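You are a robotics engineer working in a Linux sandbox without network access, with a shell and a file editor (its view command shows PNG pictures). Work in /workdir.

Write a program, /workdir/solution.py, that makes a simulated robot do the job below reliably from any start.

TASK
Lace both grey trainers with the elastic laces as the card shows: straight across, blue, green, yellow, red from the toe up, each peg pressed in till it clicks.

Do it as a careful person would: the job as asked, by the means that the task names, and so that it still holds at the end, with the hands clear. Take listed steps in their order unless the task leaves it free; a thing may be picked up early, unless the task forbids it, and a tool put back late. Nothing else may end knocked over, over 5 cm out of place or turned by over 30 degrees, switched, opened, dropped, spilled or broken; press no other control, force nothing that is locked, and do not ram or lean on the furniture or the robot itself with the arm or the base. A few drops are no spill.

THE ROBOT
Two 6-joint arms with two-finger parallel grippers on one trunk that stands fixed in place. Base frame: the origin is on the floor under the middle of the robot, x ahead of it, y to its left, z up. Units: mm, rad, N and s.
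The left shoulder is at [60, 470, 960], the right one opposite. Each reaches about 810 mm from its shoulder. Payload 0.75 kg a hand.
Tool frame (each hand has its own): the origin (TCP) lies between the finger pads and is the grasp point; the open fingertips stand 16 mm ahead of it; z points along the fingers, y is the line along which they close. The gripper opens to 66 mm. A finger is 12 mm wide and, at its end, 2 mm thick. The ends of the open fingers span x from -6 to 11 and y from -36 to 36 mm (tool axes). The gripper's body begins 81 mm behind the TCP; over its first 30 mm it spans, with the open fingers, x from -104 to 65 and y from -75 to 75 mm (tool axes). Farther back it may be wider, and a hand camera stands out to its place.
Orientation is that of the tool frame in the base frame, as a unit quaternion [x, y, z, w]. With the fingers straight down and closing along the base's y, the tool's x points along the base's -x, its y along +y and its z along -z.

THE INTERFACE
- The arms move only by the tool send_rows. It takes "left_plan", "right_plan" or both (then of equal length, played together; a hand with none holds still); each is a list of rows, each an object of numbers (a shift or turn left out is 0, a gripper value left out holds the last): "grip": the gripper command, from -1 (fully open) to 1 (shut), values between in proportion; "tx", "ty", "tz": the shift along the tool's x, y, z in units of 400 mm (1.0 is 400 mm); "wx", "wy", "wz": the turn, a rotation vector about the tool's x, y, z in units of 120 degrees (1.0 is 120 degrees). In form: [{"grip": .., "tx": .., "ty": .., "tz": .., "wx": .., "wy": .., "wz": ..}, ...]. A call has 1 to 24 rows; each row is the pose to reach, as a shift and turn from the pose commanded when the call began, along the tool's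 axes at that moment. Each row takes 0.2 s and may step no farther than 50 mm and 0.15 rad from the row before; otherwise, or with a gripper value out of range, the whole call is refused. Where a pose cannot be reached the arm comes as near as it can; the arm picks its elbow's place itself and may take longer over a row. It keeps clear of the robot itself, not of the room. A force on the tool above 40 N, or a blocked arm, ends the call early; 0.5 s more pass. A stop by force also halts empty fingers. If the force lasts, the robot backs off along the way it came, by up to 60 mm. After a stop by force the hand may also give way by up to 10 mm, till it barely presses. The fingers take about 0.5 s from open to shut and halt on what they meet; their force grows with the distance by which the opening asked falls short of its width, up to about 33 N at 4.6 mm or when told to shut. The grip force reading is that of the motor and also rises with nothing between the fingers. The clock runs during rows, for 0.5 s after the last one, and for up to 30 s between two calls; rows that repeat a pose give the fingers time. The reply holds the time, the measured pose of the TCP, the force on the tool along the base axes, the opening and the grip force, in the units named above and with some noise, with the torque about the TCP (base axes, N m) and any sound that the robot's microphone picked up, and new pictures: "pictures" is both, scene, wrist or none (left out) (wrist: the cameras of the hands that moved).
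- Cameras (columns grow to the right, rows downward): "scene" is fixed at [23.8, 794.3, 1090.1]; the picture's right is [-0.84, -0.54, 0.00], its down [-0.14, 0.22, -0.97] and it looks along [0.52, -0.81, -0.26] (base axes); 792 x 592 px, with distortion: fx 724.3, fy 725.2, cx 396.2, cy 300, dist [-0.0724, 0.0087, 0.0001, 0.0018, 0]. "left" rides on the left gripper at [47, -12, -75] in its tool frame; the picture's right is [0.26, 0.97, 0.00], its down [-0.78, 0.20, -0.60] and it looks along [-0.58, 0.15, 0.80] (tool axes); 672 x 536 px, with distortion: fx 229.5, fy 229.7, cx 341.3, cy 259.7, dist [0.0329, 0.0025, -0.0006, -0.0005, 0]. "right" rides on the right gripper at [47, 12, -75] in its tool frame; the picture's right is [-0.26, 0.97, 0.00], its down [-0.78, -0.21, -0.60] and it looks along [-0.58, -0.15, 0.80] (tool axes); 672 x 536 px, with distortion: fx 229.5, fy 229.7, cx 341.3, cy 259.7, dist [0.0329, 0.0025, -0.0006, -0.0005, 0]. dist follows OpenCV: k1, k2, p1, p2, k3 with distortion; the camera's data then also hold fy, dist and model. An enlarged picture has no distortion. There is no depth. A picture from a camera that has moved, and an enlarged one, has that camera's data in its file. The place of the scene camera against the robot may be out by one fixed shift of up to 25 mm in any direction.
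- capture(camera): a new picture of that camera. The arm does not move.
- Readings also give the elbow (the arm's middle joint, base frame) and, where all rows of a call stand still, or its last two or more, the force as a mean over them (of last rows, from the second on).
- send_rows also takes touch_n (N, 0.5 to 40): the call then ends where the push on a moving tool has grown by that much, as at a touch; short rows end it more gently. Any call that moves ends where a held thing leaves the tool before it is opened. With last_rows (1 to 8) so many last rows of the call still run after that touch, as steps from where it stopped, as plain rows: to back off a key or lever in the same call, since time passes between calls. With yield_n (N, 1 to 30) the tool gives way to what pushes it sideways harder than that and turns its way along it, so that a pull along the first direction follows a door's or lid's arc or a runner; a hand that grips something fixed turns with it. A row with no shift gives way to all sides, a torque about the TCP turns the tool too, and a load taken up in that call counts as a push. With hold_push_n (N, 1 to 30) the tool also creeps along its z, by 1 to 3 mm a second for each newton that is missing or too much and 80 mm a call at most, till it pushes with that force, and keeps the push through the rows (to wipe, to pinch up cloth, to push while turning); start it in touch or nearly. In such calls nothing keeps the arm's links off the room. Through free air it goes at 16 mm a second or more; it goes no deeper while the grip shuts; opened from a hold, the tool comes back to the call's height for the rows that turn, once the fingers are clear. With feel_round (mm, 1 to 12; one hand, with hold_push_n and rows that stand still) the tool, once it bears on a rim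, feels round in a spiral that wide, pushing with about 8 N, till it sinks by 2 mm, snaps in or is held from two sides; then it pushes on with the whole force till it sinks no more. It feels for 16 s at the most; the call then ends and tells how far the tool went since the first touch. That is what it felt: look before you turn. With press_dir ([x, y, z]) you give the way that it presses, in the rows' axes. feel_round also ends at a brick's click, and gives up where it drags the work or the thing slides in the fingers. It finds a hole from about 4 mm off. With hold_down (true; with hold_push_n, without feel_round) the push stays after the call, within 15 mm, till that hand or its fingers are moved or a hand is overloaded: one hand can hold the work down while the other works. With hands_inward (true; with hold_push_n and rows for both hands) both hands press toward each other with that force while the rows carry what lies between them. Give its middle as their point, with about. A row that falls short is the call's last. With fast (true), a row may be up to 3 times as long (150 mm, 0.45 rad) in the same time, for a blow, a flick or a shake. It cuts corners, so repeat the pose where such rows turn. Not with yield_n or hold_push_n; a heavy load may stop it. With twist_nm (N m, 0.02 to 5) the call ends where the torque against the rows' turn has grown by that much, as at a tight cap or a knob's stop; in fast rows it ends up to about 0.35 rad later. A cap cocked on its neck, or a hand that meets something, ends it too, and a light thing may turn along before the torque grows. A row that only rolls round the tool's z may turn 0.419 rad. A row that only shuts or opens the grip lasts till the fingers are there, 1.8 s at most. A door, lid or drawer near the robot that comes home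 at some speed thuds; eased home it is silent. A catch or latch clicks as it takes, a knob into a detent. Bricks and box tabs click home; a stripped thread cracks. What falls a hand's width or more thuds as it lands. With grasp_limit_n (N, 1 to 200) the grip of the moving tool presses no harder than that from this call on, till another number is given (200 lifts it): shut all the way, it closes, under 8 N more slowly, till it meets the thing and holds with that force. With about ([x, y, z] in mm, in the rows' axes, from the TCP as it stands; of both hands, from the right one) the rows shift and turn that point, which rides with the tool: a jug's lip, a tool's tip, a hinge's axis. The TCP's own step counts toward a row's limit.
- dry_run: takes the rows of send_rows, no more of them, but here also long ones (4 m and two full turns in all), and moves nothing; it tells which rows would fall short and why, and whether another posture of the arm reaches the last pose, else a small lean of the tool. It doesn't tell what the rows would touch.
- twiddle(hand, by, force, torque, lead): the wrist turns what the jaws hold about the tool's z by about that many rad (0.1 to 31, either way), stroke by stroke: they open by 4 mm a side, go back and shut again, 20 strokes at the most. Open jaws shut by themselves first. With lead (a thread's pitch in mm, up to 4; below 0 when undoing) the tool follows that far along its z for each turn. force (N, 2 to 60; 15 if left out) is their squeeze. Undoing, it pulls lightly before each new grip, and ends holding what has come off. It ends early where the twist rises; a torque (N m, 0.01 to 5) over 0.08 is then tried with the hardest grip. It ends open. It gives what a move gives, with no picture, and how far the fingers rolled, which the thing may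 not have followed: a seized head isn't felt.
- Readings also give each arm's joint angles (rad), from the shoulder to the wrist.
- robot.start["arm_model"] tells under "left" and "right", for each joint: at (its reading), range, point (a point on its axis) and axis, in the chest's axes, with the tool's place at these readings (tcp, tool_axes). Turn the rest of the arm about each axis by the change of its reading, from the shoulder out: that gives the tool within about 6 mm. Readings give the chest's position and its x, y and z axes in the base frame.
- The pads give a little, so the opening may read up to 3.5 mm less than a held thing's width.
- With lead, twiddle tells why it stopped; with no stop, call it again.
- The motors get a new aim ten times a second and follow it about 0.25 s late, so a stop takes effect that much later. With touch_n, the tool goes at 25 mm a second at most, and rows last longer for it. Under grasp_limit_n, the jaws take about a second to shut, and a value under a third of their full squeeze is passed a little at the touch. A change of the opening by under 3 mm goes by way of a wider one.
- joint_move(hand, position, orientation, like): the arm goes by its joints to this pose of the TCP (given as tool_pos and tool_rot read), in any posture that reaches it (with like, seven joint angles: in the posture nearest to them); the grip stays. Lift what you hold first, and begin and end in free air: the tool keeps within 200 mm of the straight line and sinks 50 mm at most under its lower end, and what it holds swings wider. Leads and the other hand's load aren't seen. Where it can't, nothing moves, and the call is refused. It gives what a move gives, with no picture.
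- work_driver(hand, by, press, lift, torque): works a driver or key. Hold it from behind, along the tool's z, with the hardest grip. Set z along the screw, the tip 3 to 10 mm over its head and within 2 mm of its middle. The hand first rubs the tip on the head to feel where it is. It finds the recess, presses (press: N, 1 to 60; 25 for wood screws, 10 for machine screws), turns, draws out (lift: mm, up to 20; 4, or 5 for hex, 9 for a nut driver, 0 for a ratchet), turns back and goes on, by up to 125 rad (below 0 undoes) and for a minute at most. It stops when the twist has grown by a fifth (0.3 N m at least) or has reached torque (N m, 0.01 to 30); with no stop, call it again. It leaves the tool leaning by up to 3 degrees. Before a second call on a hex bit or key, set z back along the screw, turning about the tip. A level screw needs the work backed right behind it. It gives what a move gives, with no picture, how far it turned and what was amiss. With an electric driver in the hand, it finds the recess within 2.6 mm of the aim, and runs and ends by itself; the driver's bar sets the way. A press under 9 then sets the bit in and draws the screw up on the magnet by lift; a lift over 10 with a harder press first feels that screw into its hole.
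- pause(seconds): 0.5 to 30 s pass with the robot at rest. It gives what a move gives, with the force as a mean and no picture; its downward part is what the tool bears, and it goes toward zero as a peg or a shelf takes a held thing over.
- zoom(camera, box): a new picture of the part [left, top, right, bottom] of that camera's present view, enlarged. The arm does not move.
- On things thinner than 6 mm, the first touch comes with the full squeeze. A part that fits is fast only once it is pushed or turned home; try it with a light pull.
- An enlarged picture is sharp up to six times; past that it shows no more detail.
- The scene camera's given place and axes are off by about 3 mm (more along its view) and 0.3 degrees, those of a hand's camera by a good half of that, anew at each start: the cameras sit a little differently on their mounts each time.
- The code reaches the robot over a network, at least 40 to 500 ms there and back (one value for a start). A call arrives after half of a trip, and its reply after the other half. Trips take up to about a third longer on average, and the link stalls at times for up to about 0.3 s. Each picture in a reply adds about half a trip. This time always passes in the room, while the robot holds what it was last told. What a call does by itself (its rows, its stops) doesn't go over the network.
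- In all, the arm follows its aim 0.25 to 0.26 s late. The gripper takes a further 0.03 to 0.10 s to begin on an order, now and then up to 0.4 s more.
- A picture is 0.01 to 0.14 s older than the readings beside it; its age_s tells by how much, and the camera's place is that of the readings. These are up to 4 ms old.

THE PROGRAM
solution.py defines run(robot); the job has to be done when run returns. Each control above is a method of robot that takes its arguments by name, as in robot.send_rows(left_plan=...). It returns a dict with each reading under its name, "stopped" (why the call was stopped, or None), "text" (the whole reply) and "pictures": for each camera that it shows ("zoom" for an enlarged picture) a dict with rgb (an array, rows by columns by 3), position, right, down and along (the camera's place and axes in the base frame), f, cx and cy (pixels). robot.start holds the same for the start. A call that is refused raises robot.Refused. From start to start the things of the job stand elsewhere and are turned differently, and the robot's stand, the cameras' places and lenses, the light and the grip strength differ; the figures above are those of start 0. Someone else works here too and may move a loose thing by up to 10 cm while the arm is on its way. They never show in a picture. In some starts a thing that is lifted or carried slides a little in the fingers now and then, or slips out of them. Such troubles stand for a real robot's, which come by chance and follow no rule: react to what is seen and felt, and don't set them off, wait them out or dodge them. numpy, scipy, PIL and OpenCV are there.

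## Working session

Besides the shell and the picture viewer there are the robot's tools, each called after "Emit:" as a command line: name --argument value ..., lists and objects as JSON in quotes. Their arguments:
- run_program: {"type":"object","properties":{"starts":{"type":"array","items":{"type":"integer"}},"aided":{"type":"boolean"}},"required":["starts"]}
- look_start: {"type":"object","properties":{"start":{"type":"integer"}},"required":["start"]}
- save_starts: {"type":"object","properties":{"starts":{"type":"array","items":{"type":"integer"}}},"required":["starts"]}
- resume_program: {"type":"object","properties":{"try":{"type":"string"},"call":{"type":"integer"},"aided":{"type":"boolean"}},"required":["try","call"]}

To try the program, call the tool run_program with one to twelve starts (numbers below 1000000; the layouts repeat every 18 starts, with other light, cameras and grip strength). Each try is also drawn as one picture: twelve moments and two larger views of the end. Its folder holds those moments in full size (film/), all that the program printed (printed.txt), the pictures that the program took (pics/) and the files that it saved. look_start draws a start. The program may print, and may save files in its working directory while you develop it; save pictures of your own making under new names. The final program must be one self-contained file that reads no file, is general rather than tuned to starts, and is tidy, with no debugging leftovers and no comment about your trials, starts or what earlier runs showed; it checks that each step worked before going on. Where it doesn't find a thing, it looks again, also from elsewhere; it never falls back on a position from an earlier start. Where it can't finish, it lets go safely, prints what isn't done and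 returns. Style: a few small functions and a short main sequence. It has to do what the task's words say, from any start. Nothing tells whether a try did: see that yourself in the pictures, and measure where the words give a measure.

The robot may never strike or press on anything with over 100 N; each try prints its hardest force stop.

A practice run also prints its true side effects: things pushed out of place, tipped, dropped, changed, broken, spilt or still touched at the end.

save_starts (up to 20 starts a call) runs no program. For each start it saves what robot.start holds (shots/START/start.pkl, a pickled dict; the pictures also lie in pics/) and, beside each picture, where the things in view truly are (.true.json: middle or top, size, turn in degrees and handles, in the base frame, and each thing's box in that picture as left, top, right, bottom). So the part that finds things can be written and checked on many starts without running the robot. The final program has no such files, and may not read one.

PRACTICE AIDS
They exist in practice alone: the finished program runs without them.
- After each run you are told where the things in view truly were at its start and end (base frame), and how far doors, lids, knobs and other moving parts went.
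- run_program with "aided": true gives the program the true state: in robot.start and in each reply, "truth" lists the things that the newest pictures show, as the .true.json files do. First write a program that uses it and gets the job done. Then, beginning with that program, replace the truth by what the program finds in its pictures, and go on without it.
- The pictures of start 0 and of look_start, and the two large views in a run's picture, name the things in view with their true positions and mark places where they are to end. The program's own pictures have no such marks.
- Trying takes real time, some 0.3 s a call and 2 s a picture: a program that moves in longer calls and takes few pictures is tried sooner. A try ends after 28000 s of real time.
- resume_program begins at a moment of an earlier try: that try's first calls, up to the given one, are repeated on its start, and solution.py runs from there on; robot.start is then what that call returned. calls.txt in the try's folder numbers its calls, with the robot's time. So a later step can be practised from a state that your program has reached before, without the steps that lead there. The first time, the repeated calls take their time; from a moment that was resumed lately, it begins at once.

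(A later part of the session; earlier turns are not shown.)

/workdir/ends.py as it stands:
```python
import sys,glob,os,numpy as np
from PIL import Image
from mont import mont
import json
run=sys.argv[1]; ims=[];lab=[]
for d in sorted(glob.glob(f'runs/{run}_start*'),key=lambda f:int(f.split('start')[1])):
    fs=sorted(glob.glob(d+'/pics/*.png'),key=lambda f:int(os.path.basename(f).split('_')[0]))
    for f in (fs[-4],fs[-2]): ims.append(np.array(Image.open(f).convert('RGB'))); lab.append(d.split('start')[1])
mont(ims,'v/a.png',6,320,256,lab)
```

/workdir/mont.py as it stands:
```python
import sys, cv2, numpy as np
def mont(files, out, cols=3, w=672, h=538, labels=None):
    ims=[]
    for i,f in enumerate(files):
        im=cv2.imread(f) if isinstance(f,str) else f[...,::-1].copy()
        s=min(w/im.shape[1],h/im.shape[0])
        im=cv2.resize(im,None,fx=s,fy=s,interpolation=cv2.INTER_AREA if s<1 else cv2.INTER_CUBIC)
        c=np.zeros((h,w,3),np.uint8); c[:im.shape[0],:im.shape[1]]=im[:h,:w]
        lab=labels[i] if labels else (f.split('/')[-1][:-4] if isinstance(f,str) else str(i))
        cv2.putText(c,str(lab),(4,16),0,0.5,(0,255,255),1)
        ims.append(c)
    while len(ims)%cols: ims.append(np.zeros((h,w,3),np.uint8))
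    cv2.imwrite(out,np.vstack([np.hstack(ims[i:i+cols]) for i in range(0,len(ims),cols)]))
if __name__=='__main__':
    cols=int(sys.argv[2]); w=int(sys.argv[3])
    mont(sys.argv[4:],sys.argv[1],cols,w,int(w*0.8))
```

Emit:
run_program --starts '[54,55,56,57,58,59,60,61,62,63,64,65]' --aided false

```text
start 54: the program ran to its end; ended at 1999 s after 1430 calls; force stops 0; side effects: none; picture: runs/031_start54/film.png
truly, at the start (base frame, mm): blue elastic lace middle [446.0, 368.0, 744.0]; blue lace peg middle [440.0, 340.0, 746.0], turned 69.0 degrees; blue lace peg middle [458.0, 393.0, 746.0], turned -107.0 degrees; blue elastic lace middle [473.0, -139.0, 747.0]; blue lace peg middle [496.0, -154.0, 746.0], turned 150.0 degrees; blue lace peg middle [445.0, -136.0, 746.0], turned -9.0 degrees; green elastic lace middle [496.0, 265.0, 756.0]; green lace peg middle [512.0, 291.0, 758.0], turned -127.0 degrees; green lace peg middle [473.0, 245.0, 758.0], turned 46.0 degrees; green elastic lace middle [408.0, -194.0, 744.0]; green lace peg middle [419.0, -221.0, 746.0], turned 113.0 degrees; green lace peg middle [411.0, -164.0, 746.0], turned -96.0 degrees; yellow elastic lace middle [385.0, 328.0, 748.0]; yellow lace peg middle [378.0, 360.0, 746.0], turned -65.0 degrees; yellow lace peg middle [396.0, 298.0, 746.0], turned 99.0 degrees; yellow elastic lace middle [554.0, -94.0, 746.0]
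truly, at the end (base frame, mm): blue elastic lace middle [559.0, 141.0, 817.0]; blue lace peg middle [559.0, 166.0, 815.0], turned -103.0 degrees; blue lace peg middle [561.0, 115.0, 814.0], turned 82.0 degrees; blue elastic lace middle [548.0, -19.0, 817.0]; blue lace peg middle [550.0, -45.0, 814.0], turned 129.0 degrees; blue lace peg middle [544.0, 5.0, 814.0], turned -48.0 degrees; green elastic lace middle [540.0, 140.0, 825.0]; green lace peg middle [534.0, 168.0, 819.0], turned -91.0 degrees; green lace peg middle [536.0, 112.0, 819.0], turned 71.0 degrees; green elastic lace middle [523.0, -23.0, 826.0]; green lace peg middle [519.0, 4.0, 819.0], turned -64.0 degrees; green lace peg middle [526.0, -51.0, 819.0], turned 115.0 degrees; yellow elastic lace middle [515.0, 139.0, 832.0]; yellow lace peg middle [512.0, 110.0, 823.0], turned 75.0 degrees; yellow lace peg middle [509.0, 168.0, 823.0], turned -91.0 degrees; yellow elastic lace middle [496.0, -26.0, 832.0]

start 55: the program ran to its end; ended at 1414 s after 890 calls; force stops 0; side effects: none; picture: runs/031_start55/film.png
truly, at the start (base frame, mm): blue elastic lace middle [423.0, 339.0, 746.0]; blue lace peg middle [418.0, 311.0, 746.0], turned 72.0 degrees; blue lace peg middle [435.0, 364.0, 746.0], turned -108.0 degrees; blue elastic lace middle [416.0, -227.0, 757.0]; blue lace peg middle [419.0, -255.0, 758.0], turned 88.0 degrees; blue lace peg middle [423.0, -200.0, 758.0], turned -94.0 degrees; green elastic lace middle [489.0, 338.0, 746.0]; green lace peg middle [459.0, 333.0, 750.0], turned 6.0 degrees; green lace peg middle [519.0, 344.0, 750.0], turned -167.0 degrees; green elastic lace middle [606.0, -168.0, 746.0]; green lace peg middle [620.0, -196.0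, 746.0], turned 126.0 degrees; green lace peg middle [587.0, -143.0, 746.0], turned -63.0 degrees; yellow elastic lace middle [380.0, 320.0, 748.0]; yellow lace peg middle [360.0, 295.0, 746.0], turned 60.0 degrees; yellow lace peg middle [394.0, 349.0, 746.0], turned -125.0 degrees; yellow elastic lace middle [456.0, -234.0, 760.0]
truly, at the end (base frame, mm): blue elastic lace middle [506.0, 94.0, 817.0]; blue lace peg middle [510.0, 120.0, 814.0], turned -103.0 degrees; blue lace peg middle [508.0, 68.0, 814.0], turned 88.0 degrees; blue elastic lace middle [455.0, -98.0, 819.0]; blue lace peg middle [457.0, -72.0, 815.0], turned -91.0 degrees; blue lace peg middle [460.0, -123.0, 814.0], turned 109.0 degrees; green elastic lace middle [486.0, 95.0, 827.0]; green lace peg middle [483.0, 67.0, 819.0], turned 80.0 degrees; green lace peg middle [485.0, 123.0, 819.0], turned -95.0 degrees; green elastic lace middle [432.0, -100.0, 827.0]; green lace peg middle [435.0, -127.0, 819.0], turned 101.0 degrees; green lace peg middle [432.0, -72.0, 818.0], turned -87.0 degrees; yellow elastic lace middle [463.0, 95.0, 833.0]; yellow lace peg middle [459.0, 67.0, 823.0], turned 84.0 degrees; yellow lace peg middle [460.0, 125.0, 824.0], turned -87.0 degrees; yellow elastic lace middle [411.0, -101.0, 832.0]

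start 56: the program ran to its end; ended at 1331 s after 998 calls; force stops 0; side effects: none; picture: runs/031_start56/film.png
truly, at the start (base frame, mm): blue elastic lace middle [427.0, 341.0, 746.0]; blue lace peg middle [444.0, 318.0, 746.0], turned 136.0 degrees; blue lace peg middle [404.0, 358.0, 746.0], turned -47.0 degrees; blue elastic lace middle [543.0, -176.0, 745.0]; blue lace peg middle [534.0, -202.0, 746.0], turned 75.0 degrees; blue lace peg middle [542.0, -148.0, 746.0], turned -93.0 degrees; green elastic lace middle [488.0, 426.0, 744.0]; green lace peg middle [459.0, 417.0, 746.0], turned 25.0 degrees; green lace peg middle [515.0, 442.0, 746.0], turned -160.0 degrees; green elastic lace middle [593.0, -217.0, 744.0]; green lace peg middle [604.0, -245.0, 746.0], turned 113.0 degrees; green lace peg middle [595.0, -187.0, 746.0], turned -94.0 degrees; yellow elastic lace middle [327.0, 225.0, 743.0]; yellow lace peg middle [343.0, 198.0, 746.0], turned 121.0 degrees; yellow lace peg middle [323.0, 256.0, 746.0], turned -83.0 degrees; yellow elastic lace middle [481.0, -158.0, 746.0]
truly, at the end (base frame, mm): blue elastic lace middle [506.0, 89.0, 818.0]; blue lace peg middle [510.0, 64.0, 814.0], turned 100.0 degrees; blue lace peg middle [509.0, 115.0, 814.0], turned -91.0 degrees; blue elastic lace middle [511.0, -89.0, 815.0]; blue lace peg middle [507.0, -115.0, 814.0], turned 91.0 degrees; blue lace peg middle [506.0, -63.0, 814.0], turned -81.0 degrees; green elastic lace middle [485.0, 89.0, 827.0]; green lace peg middle [485.0, 61.0, 819.0], turned 92.0 degrees; green lace peg middle [484.0, 117.0, 819.0], turned -87.0 degrees; green elastic lace middle [481.0, -90.0, 827.0]; green lace peg middle [480.0, -62.0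, 819.0], turned -82.0 degrees; green lace peg middle [482.0, -118.0, 819.0], turned 101.0 degrees; yellow elastic lace middle [466.0, 88.0, 831.0]; yellow lace peg middle [459.0, 117.0, 823.0], turned -82.0 degrees; yellow lace peg middle [460.0, 60.0, 823.0], turned 73.0 degrees; yellow elastic lace middle [457.0, -91.0, 833.0]

start 57: the program ran to its end; ended at 2170 s after 1250 calls; force stops 0; side effects: none; picture: runs/031_start57/film.png
truly, at the start (base frame, mm): blue elastic lace middle [569.0, 336.0, 744.0]; blue lace peg middle [594.0, 323.0, 746.0], turned 149.0 degrees; blue lace peg middle [553.0, 358.0, 746.0], turned -49.0 degrees; blue elastic lace middle [233.0, -134.0, 745.0]; blue lace peg middle [233.0, -106.0, 746.0], turned -84.0 degrees; blue lace peg middle [244.0, -160.0, 746.0], turned 108.0 degrees; green elastic lace middle [437.0, 338.0, 759.0]; green lace peg middle [461.0, 357.0, 758.0], turned -146.0 degrees; green lace peg middle [408.0, 328.0, 758.0], turned 21.0 degrees; green elastic lace middle [474.0, -283.0, 744.0]; green lace peg middle [472.0, -252.0, 746.0], turned -99.0 degrees; green lace peg middle [471.0, -313.0, 746.0], turned 95.0 degrees; yellow elastic lace middle [272.0, 305.0, 744.0]; yellow lace peg middle [246.0, 325.0, 746.0], turned -35.0 degrees; yellow lace peg middle [302.0, 296.0, 746.0], turned 160.0 degrees; yellow elastic lace middle [399.0, -183.0, 759.0]
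truly, at the end (base frame, mm): blue elastic lace middle [457.0, 135.0, 817.0]; blue lace peg middle [460.0, 161.0, 814.0], turned -98.0 degrees; blue lace peg middle [459.0, 110.0, 814.0], turned 90.0 degrees; blue elastic lace middle [402.0, 5.0, 816.0]; blue lace peg middle [407.0, -21.0, 814.0], turned 109.0 degrees; blue lace peg middle [386.0, 26.0, 814.0], turned -33.0 degrees; green elastic lace middle [429.0, 136.0, 826.0]; green lace peg middle [435.0, 163.0, 819.0], turned -107.0 degrees; green lace peg middle [434.0, 108.0, 819.0], turned 110.0 degrees; green elastic lace middle [381.0, -5.0, 825.0]; green lace peg middle [384.0, -33.0, 819.0], turned 84.0 degrees; green lace peg middle [363.0, 18.0, 821.0], turned -45.0 degrees; yellow elastic lace middle [417.0, 136.0, 830.0]; yellow lace peg middle [410.0, 107.0, 823.0], turned 81.0 degrees; yellow lace peg middle [410.0, 165.0, 824.0], turned -66.0 degrees; yellow elastic lace middle [356.0, -14.0, 830.0]

start 58: the program ran to its end; ended at 1422 s after 1010 calls; force stops 0; side effects: none; picture: runs/031_start58/film.png
truly, at the start (base frame, mm): blue elastic lace middle [302.0, 224.0, 747.0]; blue lace peg middle [303.0, 252.0, 746.0], turned -97.0 degrees; blue lace peg middle [292.0, 198.0, 746.0], turned 76.0 degrees; blue elastic lace middle [395.0, -265.0, 756.0]; blue lace peg middle [416.0, -246.0, 758.0], turned -132.0 degrees; blue lace peg middle [382.0, -287.0, 746.0], turned 49.0 degrees; green elastic lace middle [480.0, 434.0, 745.0]; green lace peg middle [507.0, 448.0, 746.0], turned -160.0 degrees; green lace peg middle [450.0, 430.0, 746.0], turned 14.0 degrees; green elastic lace middle [356.0, -165.0, 745.0]; green lace peg middle [346.0, -194.0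, 746.0], turned 77.0 degrees; green lace peg middle [358.0, -135.0, 746.0], turned -100.0 degrees; yellow elastic lace middle [352.0, 314.0, 746.0]; yellow lace peg middle [372.0, 339.0, 746.0], turned -124.0 degrees; yellow lace peg middle [339.0, 284.0, 746.0], turned 61.0 degrees; yellow elastic lace middle [485.0, -236.0, 755.0]
truly, at the end (base frame, mm): blue elastic lace middle [472.0, 110.0, 818.0]; blue lace peg middle [476.0, 135.0, 814.0], turned -97.0 degrees; blue lace peg middle [474.0, 84.0, 814.0], turned 99.0 degrees; blue elastic lace middle [472.0, -86.0, 814.0]; blue lace peg middle [471.0, -112.0, 814.0], turned 90.0 degrees; blue lace peg middle [470.0, -61.0, 814.0], turned -89.0 degrees; green elastic lace middle [453.0, 111.0, 827.0]; green lace peg middle [451.0, 138.0, 819.0], turned -92.0 degrees; green lace peg middle [449.0, 83.0, 819.0], turned 83.0 degrees; green elastic lace middle [449.0, -87.0, 826.0]; green lace peg middle [445.0, -59.0, 819.0], turned -91.0 degrees; green lace peg middle [445.0, -114.0, 819.0], turned 79.0 degrees; yellow elastic lace middle [431.0, 111.0, 832.0]; yellow lace peg middle [425.0, 83.0, 823.0], turned 80.0 degrees; yellow lace peg middle [427.0, 141.0, 824.0], turned -80.0 degrees; yellow elastic lace middle [417.0, -87.0, 832.0]

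start 59: the program ran to its end; ended at 1657 s after 1221 calls; force stops 1, the hardest at 40 N; side effects: none; picture: runs/031_start59/film.png
truly, at the start (base frame, mm): blue elastic lace middle [375.0, 465.0, 748.0]; blue lace peg middle [379.0, 493.0, 746.0], turned -109.0 degrees; blue lace peg middle [363.0, 439.0, 746.0], turned 75.0 degrees; blue elastic lace middle [281.0, -186.0, 744.0]; blue lace peg middle [256.0, -173.0, 746.0], turned -18.0 degrees; blue lace peg middle [308.0, -194.0, 746.0], turned 152.0 degrees; green elastic lace middle [432.0, 370.0, 756.0]; green lace peg middle [410.0, 390.0, 758.0], turned -40.0 degrees; green lace peg middle [441.0, 342.0, 758.0], turned 107.0 degrees; green elastic lace middle [443.0, -59.0, 744.0]; green lace peg middle [471.0, -71.0, 746.0], turned 161.0 degrees; green lace peg middle [413.0, -60.0, 746.0], turned -1.0 degrees; yellow elastic lace middle [287.0, 381.0, 744.0]; yellow lace peg middle [255.0, 387.0, 746.0], turned -4.0 degrees; yellow lace peg middle [319.0, 382.0, 746.0], turned 173.0 degrees; yellow elastic lace middle [357.0, -101.0, 756.0]
truly, at the end (base frame, mm): blue elastic lace middle [456.0, 188.0, 818.0]; blue lace peg middle [459.0, 213.0, 814.0], turned -107.0 degrees; blue lace peg middle [458.0, 162.0, 814.0], turned 84.0 degrees; blue elastic lace middle [462.0, 14.0, 815.0]; blue lace peg middle [459.0, 40.0, 814.0], turned -75.0 degrees; blue lace peg middle [458.0, -12.0, 814.0], turned 97.0 degrees; green elastic lace middle [439.0, 188.0, 825.0]; green lace peg middle [433.0, 216.0, 819.0], turned -80.0 degrees; green lace peg middle [433.0, 160.0, 819.0], turned 76.0 degrees; green elastic lace middle [431.0, 14.0, 827.0]; green lace peg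 middle [433.0, -14.0, 819.0], turned 101.0 degrees; green lace peg middle [434.0, 42.0, 819.0], turned -92.0 degrees; yellow elastic lace middle [413.0, 188.0, 831.0]; yellow lace peg middle [408.0, 159.0, 823.0], turned 66.0 degrees; yellow lace peg middle [409.0, 217.0, 824.0], turned -97.0 degrees; yellow elastic lace middle [413.0, 15.0, 831.0]

start 60: the program ran to its end; ended at 2110 s after 1346 calls; force stops 0; side effects: none; picture: runs/031_start60/film.png
truly, at the start (base frame, mm): blue elastic lace middle [450.0, 370.0, 745.0]; blue lace peg middle [437.0, 395.0, 746.0], turned -78.0 degrees; blue lace peg middle [460.0, 343.0, 746.0], turned 124.0 degrees; blue elastic lace middle [533.0, -342.0, 745.0]; blue lace peg middle [538.0, -370.0, 746.0], turned 112.0 degrees; blue lace peg middle [524.0, -316.0, 746.0], turned -82.0 degrees; green elastic lace middle [640.0, 261.0, 744.0]; green lace peg middle [669.0, 251.0, 746.0], turned 159.0 degrees; green lace peg middle [618.0, 281.0, 746.0], turned -41.0 degrees; green elastic lace middle [402.0, -205.0, 746.0]; green lace peg middle [408.0, -174.0, 746.0], turned -108.0 degrees; green lace peg middle [388.0, -233.0, 746.0], turned 74.0 degrees; yellow elastic lace middle [392.0, 272.0, 746.0]; yellow lace peg middle [423.0, 282.0, 746.0], turned -169.0 degrees; yellow lace peg middle [360.0, 270.0, 746.0], turned 11.0 degrees; yellow elastic lace middle [492.0, -225.0, 762.0]
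truly, at the end (base frame, mm): blue elastic lace middle [555.0, 91.0, 816.0]; blue lace peg middle [558.0, 116.0, 814.0], turned -96.0 degrees; blue lace peg middle [557.0, 65.0, 814.0], turned 91.0 degrees; blue elastic lace middle [557.0, -79.0, 817.0]; blue lace peg middle [559.0, -104.0, 815.0], turned 97.0 degrees; blue lace peg middle [558.0, -53.0, 814.0], turned -88.0 degrees; green elastic lace middle [540.0, 92.0, 823.0]; green lace peg middle [533.0, 119.0, 819.0], turned -48.0 degrees; green lace peg middle [532.0, 64.0, 819.0], turned 78.0 degrees; green elastic lace middle [529.0, -80.0, 826.0]; green lace peg middle [533.0, -51.0, 819.0], turned -91.0 degrees; green lace peg middle [534.0, -106.0, 819.0], turned 124.0 degrees; yellow elastic lace middle [514.0, 91.0, 831.0]; yellow lace peg middle [508.0, 120.0, 824.0], turned -87.0 degrees; yellow lace peg middle [508.0, 63.0, 823.0], turned 67.0 degrees; yellow elastic lace middle [517.0, -79.0, 829.0]

start 61: the program ran to its end; ended at 1484 s after 1081 calls; force stops 0; side effects: none; picture: runs/031_start61/film.png
truly, at the start (base frame, mm): blue elastic lace middle [285.0, 361.0, 744.0]; blue lace peg middle [257.0, 357.0, 746.0], turned 17.0 degrees; blue lace peg middle [311.0, 372.0, 746.0], turned -164.0 degrees; blue elastic lace middle [418.0, -197.0, 745.0]; blue lace peg middle [415.0, -225.0, 746.0], turned 78.0 degrees; blue lace peg middle [431.0, -173.0, 746.0], turned -112.0 degrees; green elastic lace middle [415.0, 411.0, 756.0]; green lace peg middle [410.0, 441.0, 758.0], turned -78.0 degrees; green lace peg middle [432.0, 386.0, 758.0], turned 117.0 degrees; green elastic lace middle [296.0, -58.0, 746.0]; green lace peg middle [276.0, -82.0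, 746.0], turned 45.0 degrees; green lace peg middle [322.0, -43.0, 746.0], turned -146.0 degrees; yellow elastic lace middle [274.0, 440.0, 745.0]; yellow lace peg middle [244.0, 427.0, 746.0], turned 12.0 degrees; yellow lace peg middle [305.0, 449.0, 746.0], turned -152.0 degrees; yellow elastic lace middle [395.0, -72.0, 759.0]
truly, at the end (base frame, mm): blue elastic lace middle [482.0, 224.0, 816.0]; blue lace peg middle [477.0, 198.0, 814.0], turned 78.0 degrees; blue lace peg middle [478.0, 250.0, 814.0], turned -89.0 degrees; blue elastic lace middle [464.0, 69.0, 815.0]; blue lace peg middle [459.0, 94.0, 814.0], turned -74.0 degrees; blue lace peg middle [460.0, 43.0, 814.0], turned 91.0 degrees; green elastic lace middle [449.0, 225.0, 827.0]; green lace peg middle [452.0, 197.0, 819.0], turned 96.0 degrees; green lace peg middle [453.0, 252.0, 819.0], turned -104.0 degrees; green elastic lace middle [432.0, 68.0, 826.0]; green lace peg middle [434.0, 96.0, 820.0], turned -84.0 degrees; green lace peg middle [434.0, 40.0, 819.0], turned 115.0 degrees; yellow elastic lace middle [432.0, 225.0, 832.0]; yellow lace peg middle [429.0, 254.0, 824.0], turned -93.0 degrees; yellow lace peg middle [428.0, 196.0, 823.0], turned 73.0 degrees; yellow elastic lace middle [409.0, 68.0, 833.0]

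start 62: the program ran to its end; ended at 1504 s after 1073 calls; force stops 0; side effects: none; picture: runs/031_start62/film.png
truly, at the start (base frame, mm): blue elastic lace middle [301.0, 318.0, 746.0]; blue lace peg middle [325.0, 332.0, 746.0], turned -145.0 degrees; blue lace peg middle [282.0, 298.0, 746.0], turned 39.0 degrees; blue elastic lace middle [362.0, -215.0, 743.0]; blue lace peg middle [387.0, -228.0, 746.0], turned 145.0 degrees; blue lace peg middle [340.0, -198.0, 746.0], turned -27.0 degrees; green elastic lace middle [637.0, 339.0, 744.0]; green lace peg middle [642.0, 369.0, 746.0], turned -94.0 degrees; green lace peg middle [641.0, 309.0, 746.0], turned 94.0 degrees; green elastic lace middle [363.0, -189.0, 746.0]; green lace peg middle [353.0, -218.0, 746.0], turned 66.0 degrees; green lace peg middle [383.0, -166.0, 746.0], turned -124.0 degrees; yellow elastic lace middle [332.0, 323.0, 746.0]; yellow lace peg middle [314.0, 296.0, 746.0], turned 61.0 degrees; yellow lace peg middle [339.0, 354.0, 746.0], turned -105.0 degrees; yellow elastic lace middle [449.0, -234.0, 759.0]
truly, at the end (base frame, mm): blue elastic lace middle [535.0, 89.0, 816.0]; blue lace peg middle [529.0, 63.0, 814.0], turned 82.0 degrees; blue lace peg middle [530.0, 115.0, 814.0], turned -68.0 degrees; blue elastic lace middle [525.0, -104.0, 815.0]; blue lace peg middle [525.0, -78.0, 814.0], turned -80.0 degrees; blue lace peg middle [524.0, -129.0, 814.0], turned 101.0 degrees; green elastic lace middle [508.0, 89.0, 828.0]; green lace peg middle [504.0, 62.0, 820.0], turned 78.0 degrees; green lace peg middle [505.0, 117.0, 820.0], turned -92.0 degrees; green elastic lace middle [495.0, -104.0, 826.0]; green lace peg middle [500.0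, -76.0, 819.0], turned -98.0 degrees; green lace peg middle [499.0, -131.0, 819.0], turned 116.0 degrees; yellow elastic lace middle [484.0, 89.0, 832.0]; yellow lace peg middle [479.0, 61.0, 823.0], turned 76.0 degrees; yellow lace peg middle [480.0, 119.0, 824.0], turned -91.0 degrees; yellow elastic lace middle [471.0, -103.0, 832.0]

start 63: the program ran to its end; ended at 1745 s after 1025 calls; force stops 0; side effects: none; picture: runs/031_start63/film.png
truly, at the start (base frame, mm): blue elastic lace middle [326.0, 342.0, 746.0]; blue lace peg middle [348.0, 360.0, 750.0], turned -144.0 degrees; blue lace peg middle [306.0, 323.0, 750.0], turned 46.0 degrees; blue elastic lace middle [310.0, -228.0, 745.0]; blue lace peg middle [323.0, -252.0, 746.0], turned 115.0 degrees; blue lace peg middle [306.0, -200.0, 746.0], turned -78.0 degrees; green elastic lace middle [487.0, 291.0, 743.0]; green lace peg middle [504.0, 316.0, 746.0], turned -133.0 degrees; green lace peg middle [465.0, 270.0, 746.0], turned 53.0 degrees; green elastic lace middle [238.0, -230.0, 743.0]; green lace peg middle [208.0, -223.0, 746.0], turned -23.0 degrees; green lace peg middle [267.0, -240.0, 746.0], turned 171.0 degrees; yellow elastic lace middle [592.0, 270.0, 746.0]; yellow lace peg middle [576.0, 298.0, 746.0], turned -60.0 degrees; yellow lace peg middle [596.0, 239.0, 746.0], turned 99.0 degrees; yellow elastic lace middle [378.0, -240.0, 760.0]
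truly, at the end (base frame, mm): blue elastic lace middle [454.0, 91.0, 818.0]; blue lace peg middle [457.0, 116.0, 814.0], turned -105.0 degrees; blue lace peg middle [457.0, 65.0, 814.0], turned 91.0 degrees; blue elastic lace middle [462.0, -97.0, 818.0]; blue lace peg middle [466.0, -71.0, 814.0], turned -108.0 degrees; blue lace peg middle [464.0, -123.0, 814.0], turned 88.0 degrees; green elastic lace middle [430.0, 91.0, 827.0]; green lace peg middle [432.0, 119.0, 819.0], turned -104.0 degrees; green lace peg middle [432.0, 63.0, 819.0], turned 90.0 degrees; green elastic lace middle [437.0, -96.0, 827.0]; green lace peg middle [441.0, -69.0, 818.0], turned -104.0 degrees; green lace peg middle [439.0, -124.0, 819.0], turned 92.0 degrees; yellow elastic lace middle [405.0, 91.0, 833.0]; yellow lace peg middle [408.0, 120.0, 823.0], turned -104.0 degrees; yellow lace peg middle [408.0, 62.0, 823.0], turned 93.0 degrees; yellow elastic lace middle [412.0, -96.0, 832.0]

start 64: the program ran to its end; ended at 1783 s after 1152 calls; force stops 0; side effects: none; picture: runs/031_start64/film.png
truly, at the start (base frame, mm): blue elastic lace middle [629.0, 247.0, 744.0]; blue lace peg middle [606.0, 231.0, 746.0], turned 27.0 degrees; blue lace peg middle [656.0, 256.0, 746.0], turned -155.0 degrees; blue elastic lace middle [383.0, -330.0, 746.0]; blue lace peg middle [376.0, -358.0, 746.0], turned 84.0 degrees; blue lace peg middle [383.0, -302.0, 746.0], turned -99.0 degrees; green elastic lace middle [462.0, 315.0, 752.0]; green lace peg middle [433.0, 323.0, 746.0], turned -22.0 degrees; green lace peg middle [487.0, 298.0, 758.0], turned 149.0 degrees; green elastic lace middle [344.0, -206.0, 744.0]; green lace peg middle [344.0, -175.0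, 746.0], turned -94.0 degrees; green lace peg middle [336.0, -235.0, 746.0], turned 82.0 degrees; yellow elastic lace middle [321.0, 291.0, 744.0]; yellow lace peg middle [297.0, 270.0, 746.0], turned 44.0 degrees; yellow lace peg middle [337.0, 319.0, 746.0], turned -124.0 degrees; yellow elastic lace middle [428.0, -221.0, 758.0]
truly, at the end (base frame, mm): blue elastic lace middle [485.0, 88.0, 818.0]; blue lace peg middle [485.0, 114.0, 814.0], turned -88.0 degrees; blue lace peg middle [491.0, 63.0, 814.0], turned 106.0 degrees; blue elastic lace middle [535.0, -102.0, 815.0]; blue lace peg middle [533.0, -76.0, 814.0], turned -83.0 degrees; blue lace peg middle [530.0, -127.0, 814.0], turned 91.0 degrees; green elastic lace middle [469.0, 86.0, 825.0]; green lace peg middle [460.0, 113.0, 819.0], turned -75.0 degrees; green lace peg middle [467.0, 58.0, 818.0], turned 81.0 degrees; green elastic lace middle [505.0, -100.0, 827.0]; green lace peg middle [509.0, -72.0, 819.0], turned -96.0 degrees; green lace peg middle [505.0, -128.0, 819.0], turned 95.0 degrees; yellow elastic lace middle [444.0, 83.0, 831.0]; yellow lace peg middle [436.0, 111.0, 824.0], turned -78.0 degrees; yellow lace peg middle [443.0, 54.0, 823.0], turned 81.0 degrees; yellow elastic lace middle [484.0, -98.0, 833.0]

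start 65: the program ran to its end; ended at 1880 s after 1068 calls; force stops 0; side effects: none; picture: runs/031_start65/film.png
truly, at the start (base frame, mm): blue elastic lace middle [382.0, 402.0, 745.0]; blue lace peg middle [383.0, 374.0, 746.0], turned 85.0 degrees; blue lace peg middle [387.0, 430.0, 746.0], turned -92.0 degrees; blue elastic lace middle [375.0, -141.0, 760.0]; blue lace peg middle [392.0, -163.0, 758.0], turned 131.0 degrees; blue lace peg middle [350.0, -129.0, 758.0], turned -32.0 degrees; green elastic lace middle [447.0, 400.0, 744.0]; green lace peg middle [467.0, 377.0, 746.0], turned 136.0 degrees; green lace peg middle [420.0, 414.0, 746.0], turned -31.0 degrees; green elastic lace middle [308.0, -170.0, 745.0]; green lace peg middle [302.0, -140.0, 746.0], turned -84.0 degrees; green lace peg middle [306.0, -201.0, 746.0], turned 93.0 degrees; yellow elastic lace middle [582.0, 321.0, 744.0]; yellow lace peg middle [601.0, 296.0, 746.0], turned 127.0 degrees; yellow lace peg middle [554.0, 335.0, 746.0], turned -27.0 degrees; yellow elastic lace middle [396.0, -209.0, 756.0]
truly, at the end (base frame, mm): blue elastic lace middle [505.0, 147.0, 815.0]; blue lace peg middle [500.0, 173.0, 814.0], turned -66.0 degrees; blue lace peg middle [499.0, 121.0, 814.0], turned 87.0 degrees; blue lace peg middle [457.0, -7.0, 814.0], turned -75.0 degrees; green elastic lace middle [479.0, 148.0, 826.0]; green lace peg middle [475.0, 175.0, 819.0], turned -85.0 degrees; green elastic lace middle [435.0, -33.0, 827.0]; green lace peg middle [432.0, -6.0, 819.0], turned -74.0 degrees; green lace peg middle [434.0, -61.0, 819.0], turned 102.0 degrees; yellow elastic lace middle [449.0, 148.0, 833.0]; yellow lace peg middle [449.0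, 119.0, 823.0], turned 101.0 degrees; yellow lace peg middle [450.0, 177.0, 823.0], turned -87.0 degrees; yellow elastic lace middle [408.0, -34.0, 833.0]; yellow lace peg middle [408.0, -5.0, 823.0], turned -84.0 degrees; yellow lace peg middle [409.0, -63.0, 823.0], turned 100.0 degrees; red elastic lace middle [427.0, 148.0, 838.0]
```

```bash
cd /workdir; cp solution.py final31.py; for d in runs/031_start*; do echo $d $(cat $d/printed.txt | head -3) $(ls $d/pics | wc -l); done; python3 ends.py 031
```

```text
runs/031_start54 542
runs/031_start55 358
runs/031_start56 398
runs/031_start57 498
runs/031_start58 422
runs/031_start59 436
runs/031_start60 556
runs/031_start61 456
runs/031_start62 420
runs/031_start63 416
runs/031_start64 414
runs/031_start65 438
```

View /workdir/v/a.png

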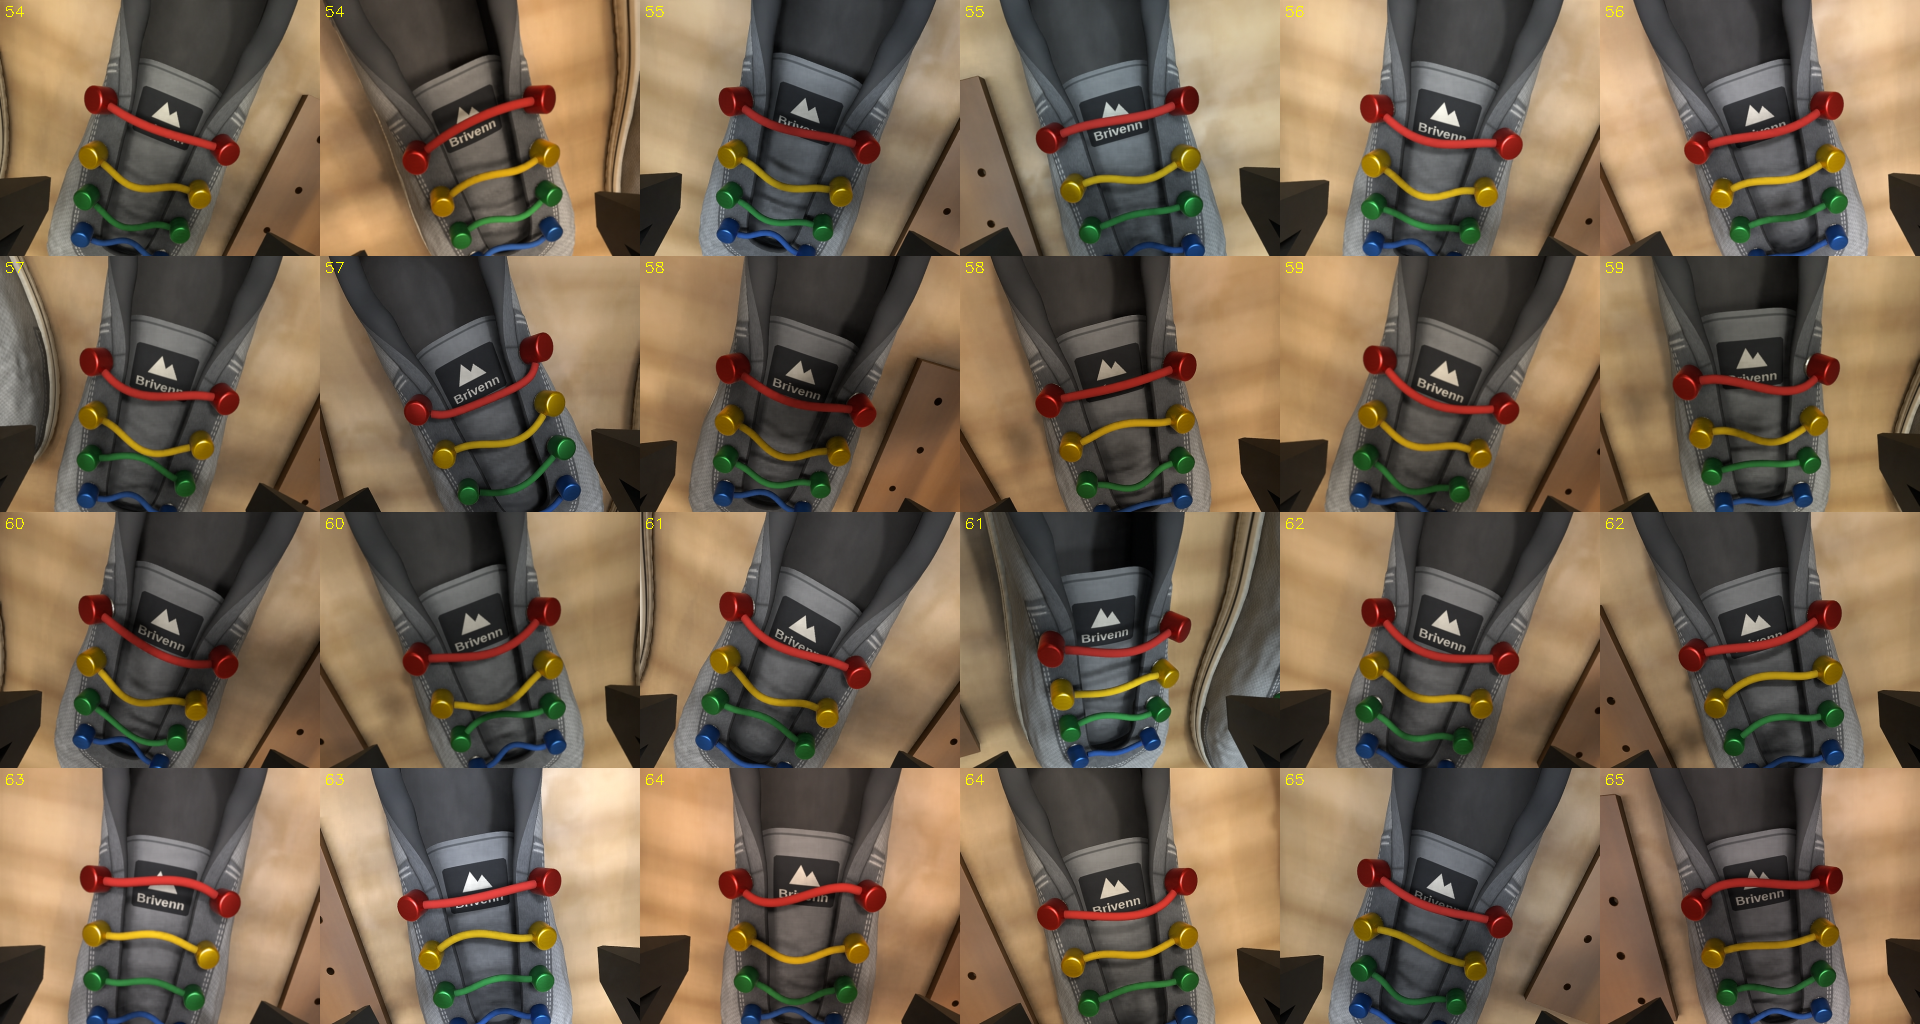

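```bash
cd /workdir && ls runs/031_start57; head -5 runs/031_start57/calls.txt; for d in runs/031_start*; do echo $d $(grep -c -i "snap" $d/calls.txt); done; grep -v -E "send_rows|zoom" runs/031_start57/calls.txt | head; grep -i -n "stop" runs/031_start59/calls.txt | head
```

```text
calls.txt
film
film.png
pics
printed.txt
solution.py
1 1.2 s send_rows
2 2.8 s send_rows
3 4.1 s joint_move
4 6.5 s send_rows
5 7.6 s joint_move
runs/031_start54 0
runs/031_start55 0
runs/031_start56 0
runs/031_start57 0
runs/031_start58 0
runs/031_start59 0
runs/031_start60 0
runs/031_start61 0
runs/031_start62 0
runs/031_start63 0
runs/031_start64 0
runs/031_start65 0
3 4.1 s joint_move
5 7.6 s joint_move
492 873.4 s joint_move
```

View /workdir/runs/031_start57/film.png

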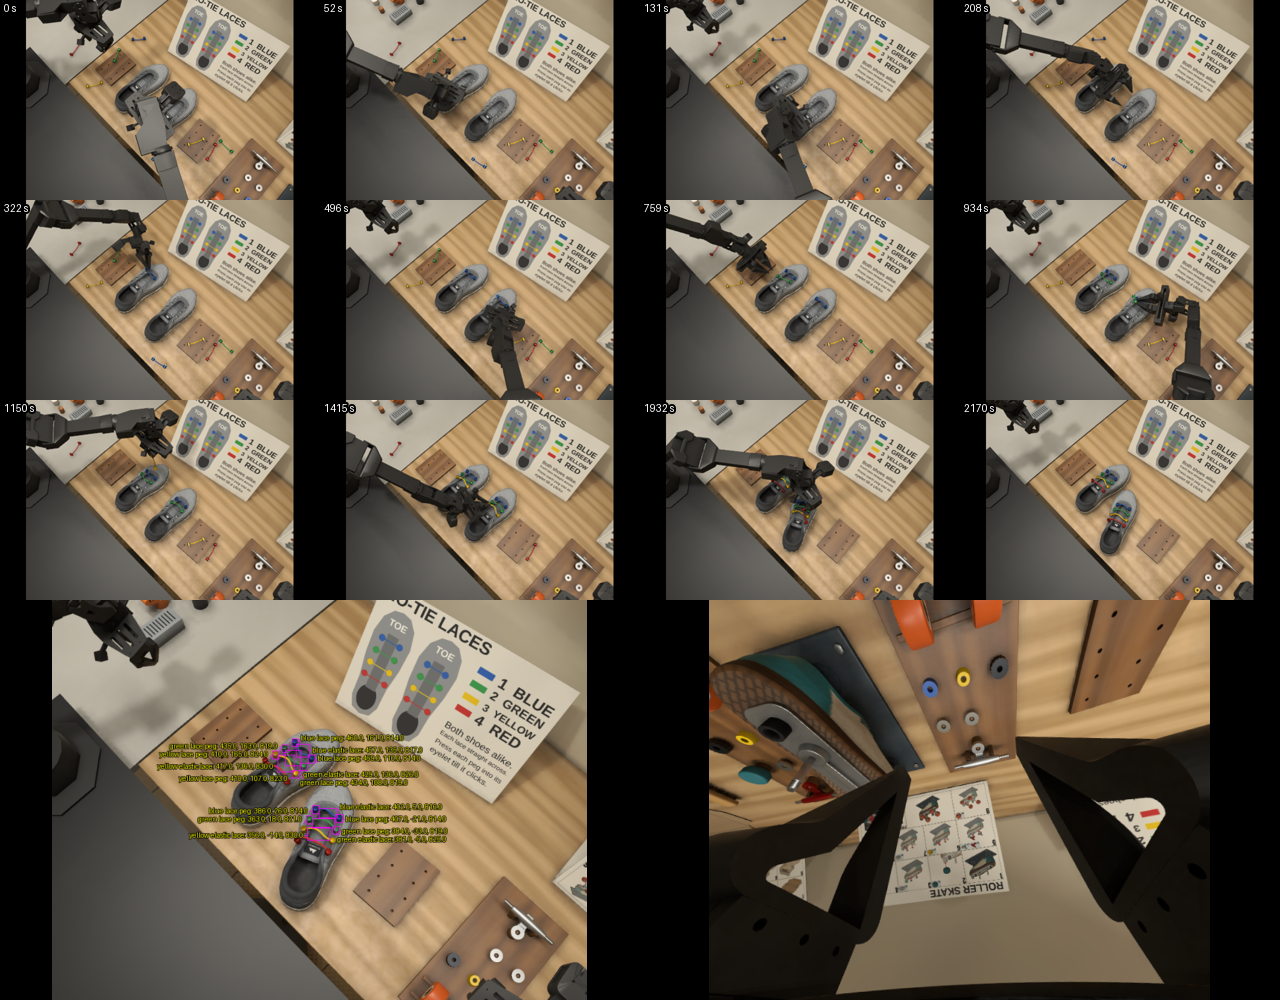

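```bash
cd /workdir && ls runs/031_start57/pics | head -12; cat runs/031_start57/pics/$(ls runs/031_start57/pics | grep json | sed -n 20p) | head -40; cat > seq.py <<'E'
import sys,glob,os,numpy as np
from PIL import Image
from mont import mont
run,t0,t1=sys.argv[1],float(sys.argv[2]),float(sys.argv[3]); cols=int(sys.argv[4]) if len(sys.argv)>4 else 6; w=int(sys.argv[5]) if len(sys.argv)>5 else 300
Z=[(int(l.split()[0]),float(l.split()[1])) for l in open(f'runs/{run}/calls.txt') if 'zoom' in l]
fs=[f for f in sorted(glob.glob(f'runs/{run}/pics/*.png'),key=lambda f:int(os.path.basename(f).split('_')[0])) if 'zoom' in f]
print(len(Z),len(fs))
sel=[(z,f) for z,f in zip(Z,fs) if t0<=z[1]<=t1]
mont([np.array(Image.open(f).convert('RGB')) for z,f in sel],'v/a.png',cols,w,int(w*.8),[f'{z[1]:.0f}s c{z[0]} {os.path.basename(f)[:3]}' for z,f in sel])
E
python3 seq.py 031_start57 780 1080
```

```text
000_left.json
000_left.png
000_right.json
000_right.png
000_scene.json
000_scene.png
001_left.json
001_left.png
002_right.json
002_right.png
010_zoom.json
010_zoom.png
{"position": [531.8, 314.6, 1047.5], "right": [-0.632, 0.7749, -0.0076], "down": [0.6781, 0.5577, 0.4787], "along": [0.3753, 0.2974, -0.878], "f": 437.3, "cx": 341.5, "cy": 478.5, "age_s": 0.134}244 244
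```

View /workdir/v/a.png

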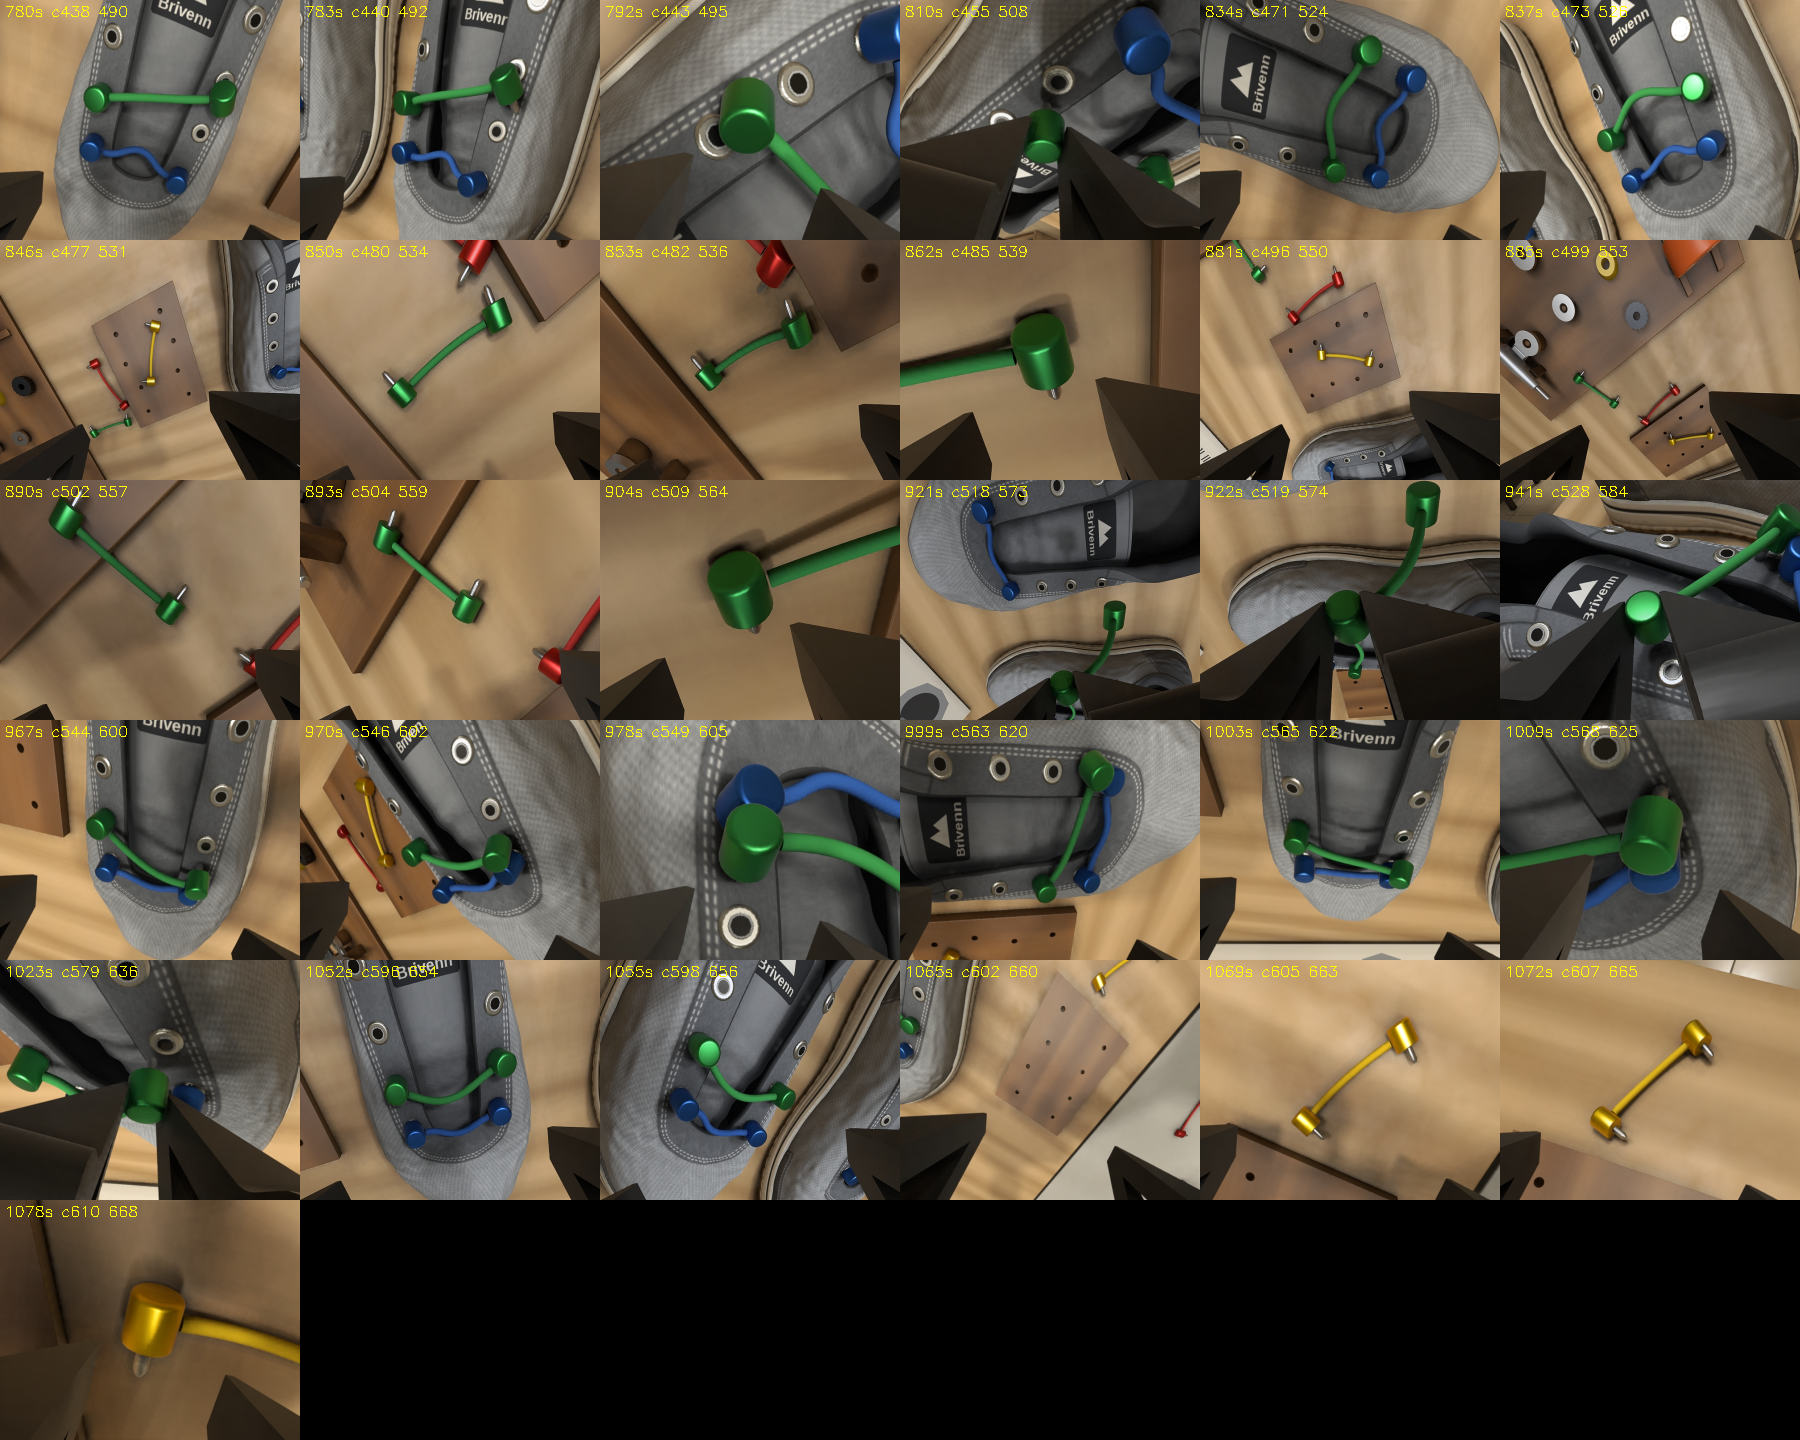

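```bash
cd /workdir && python3 seq.py 031_start57 1640 2200 9 220
```

```text
244 244
```

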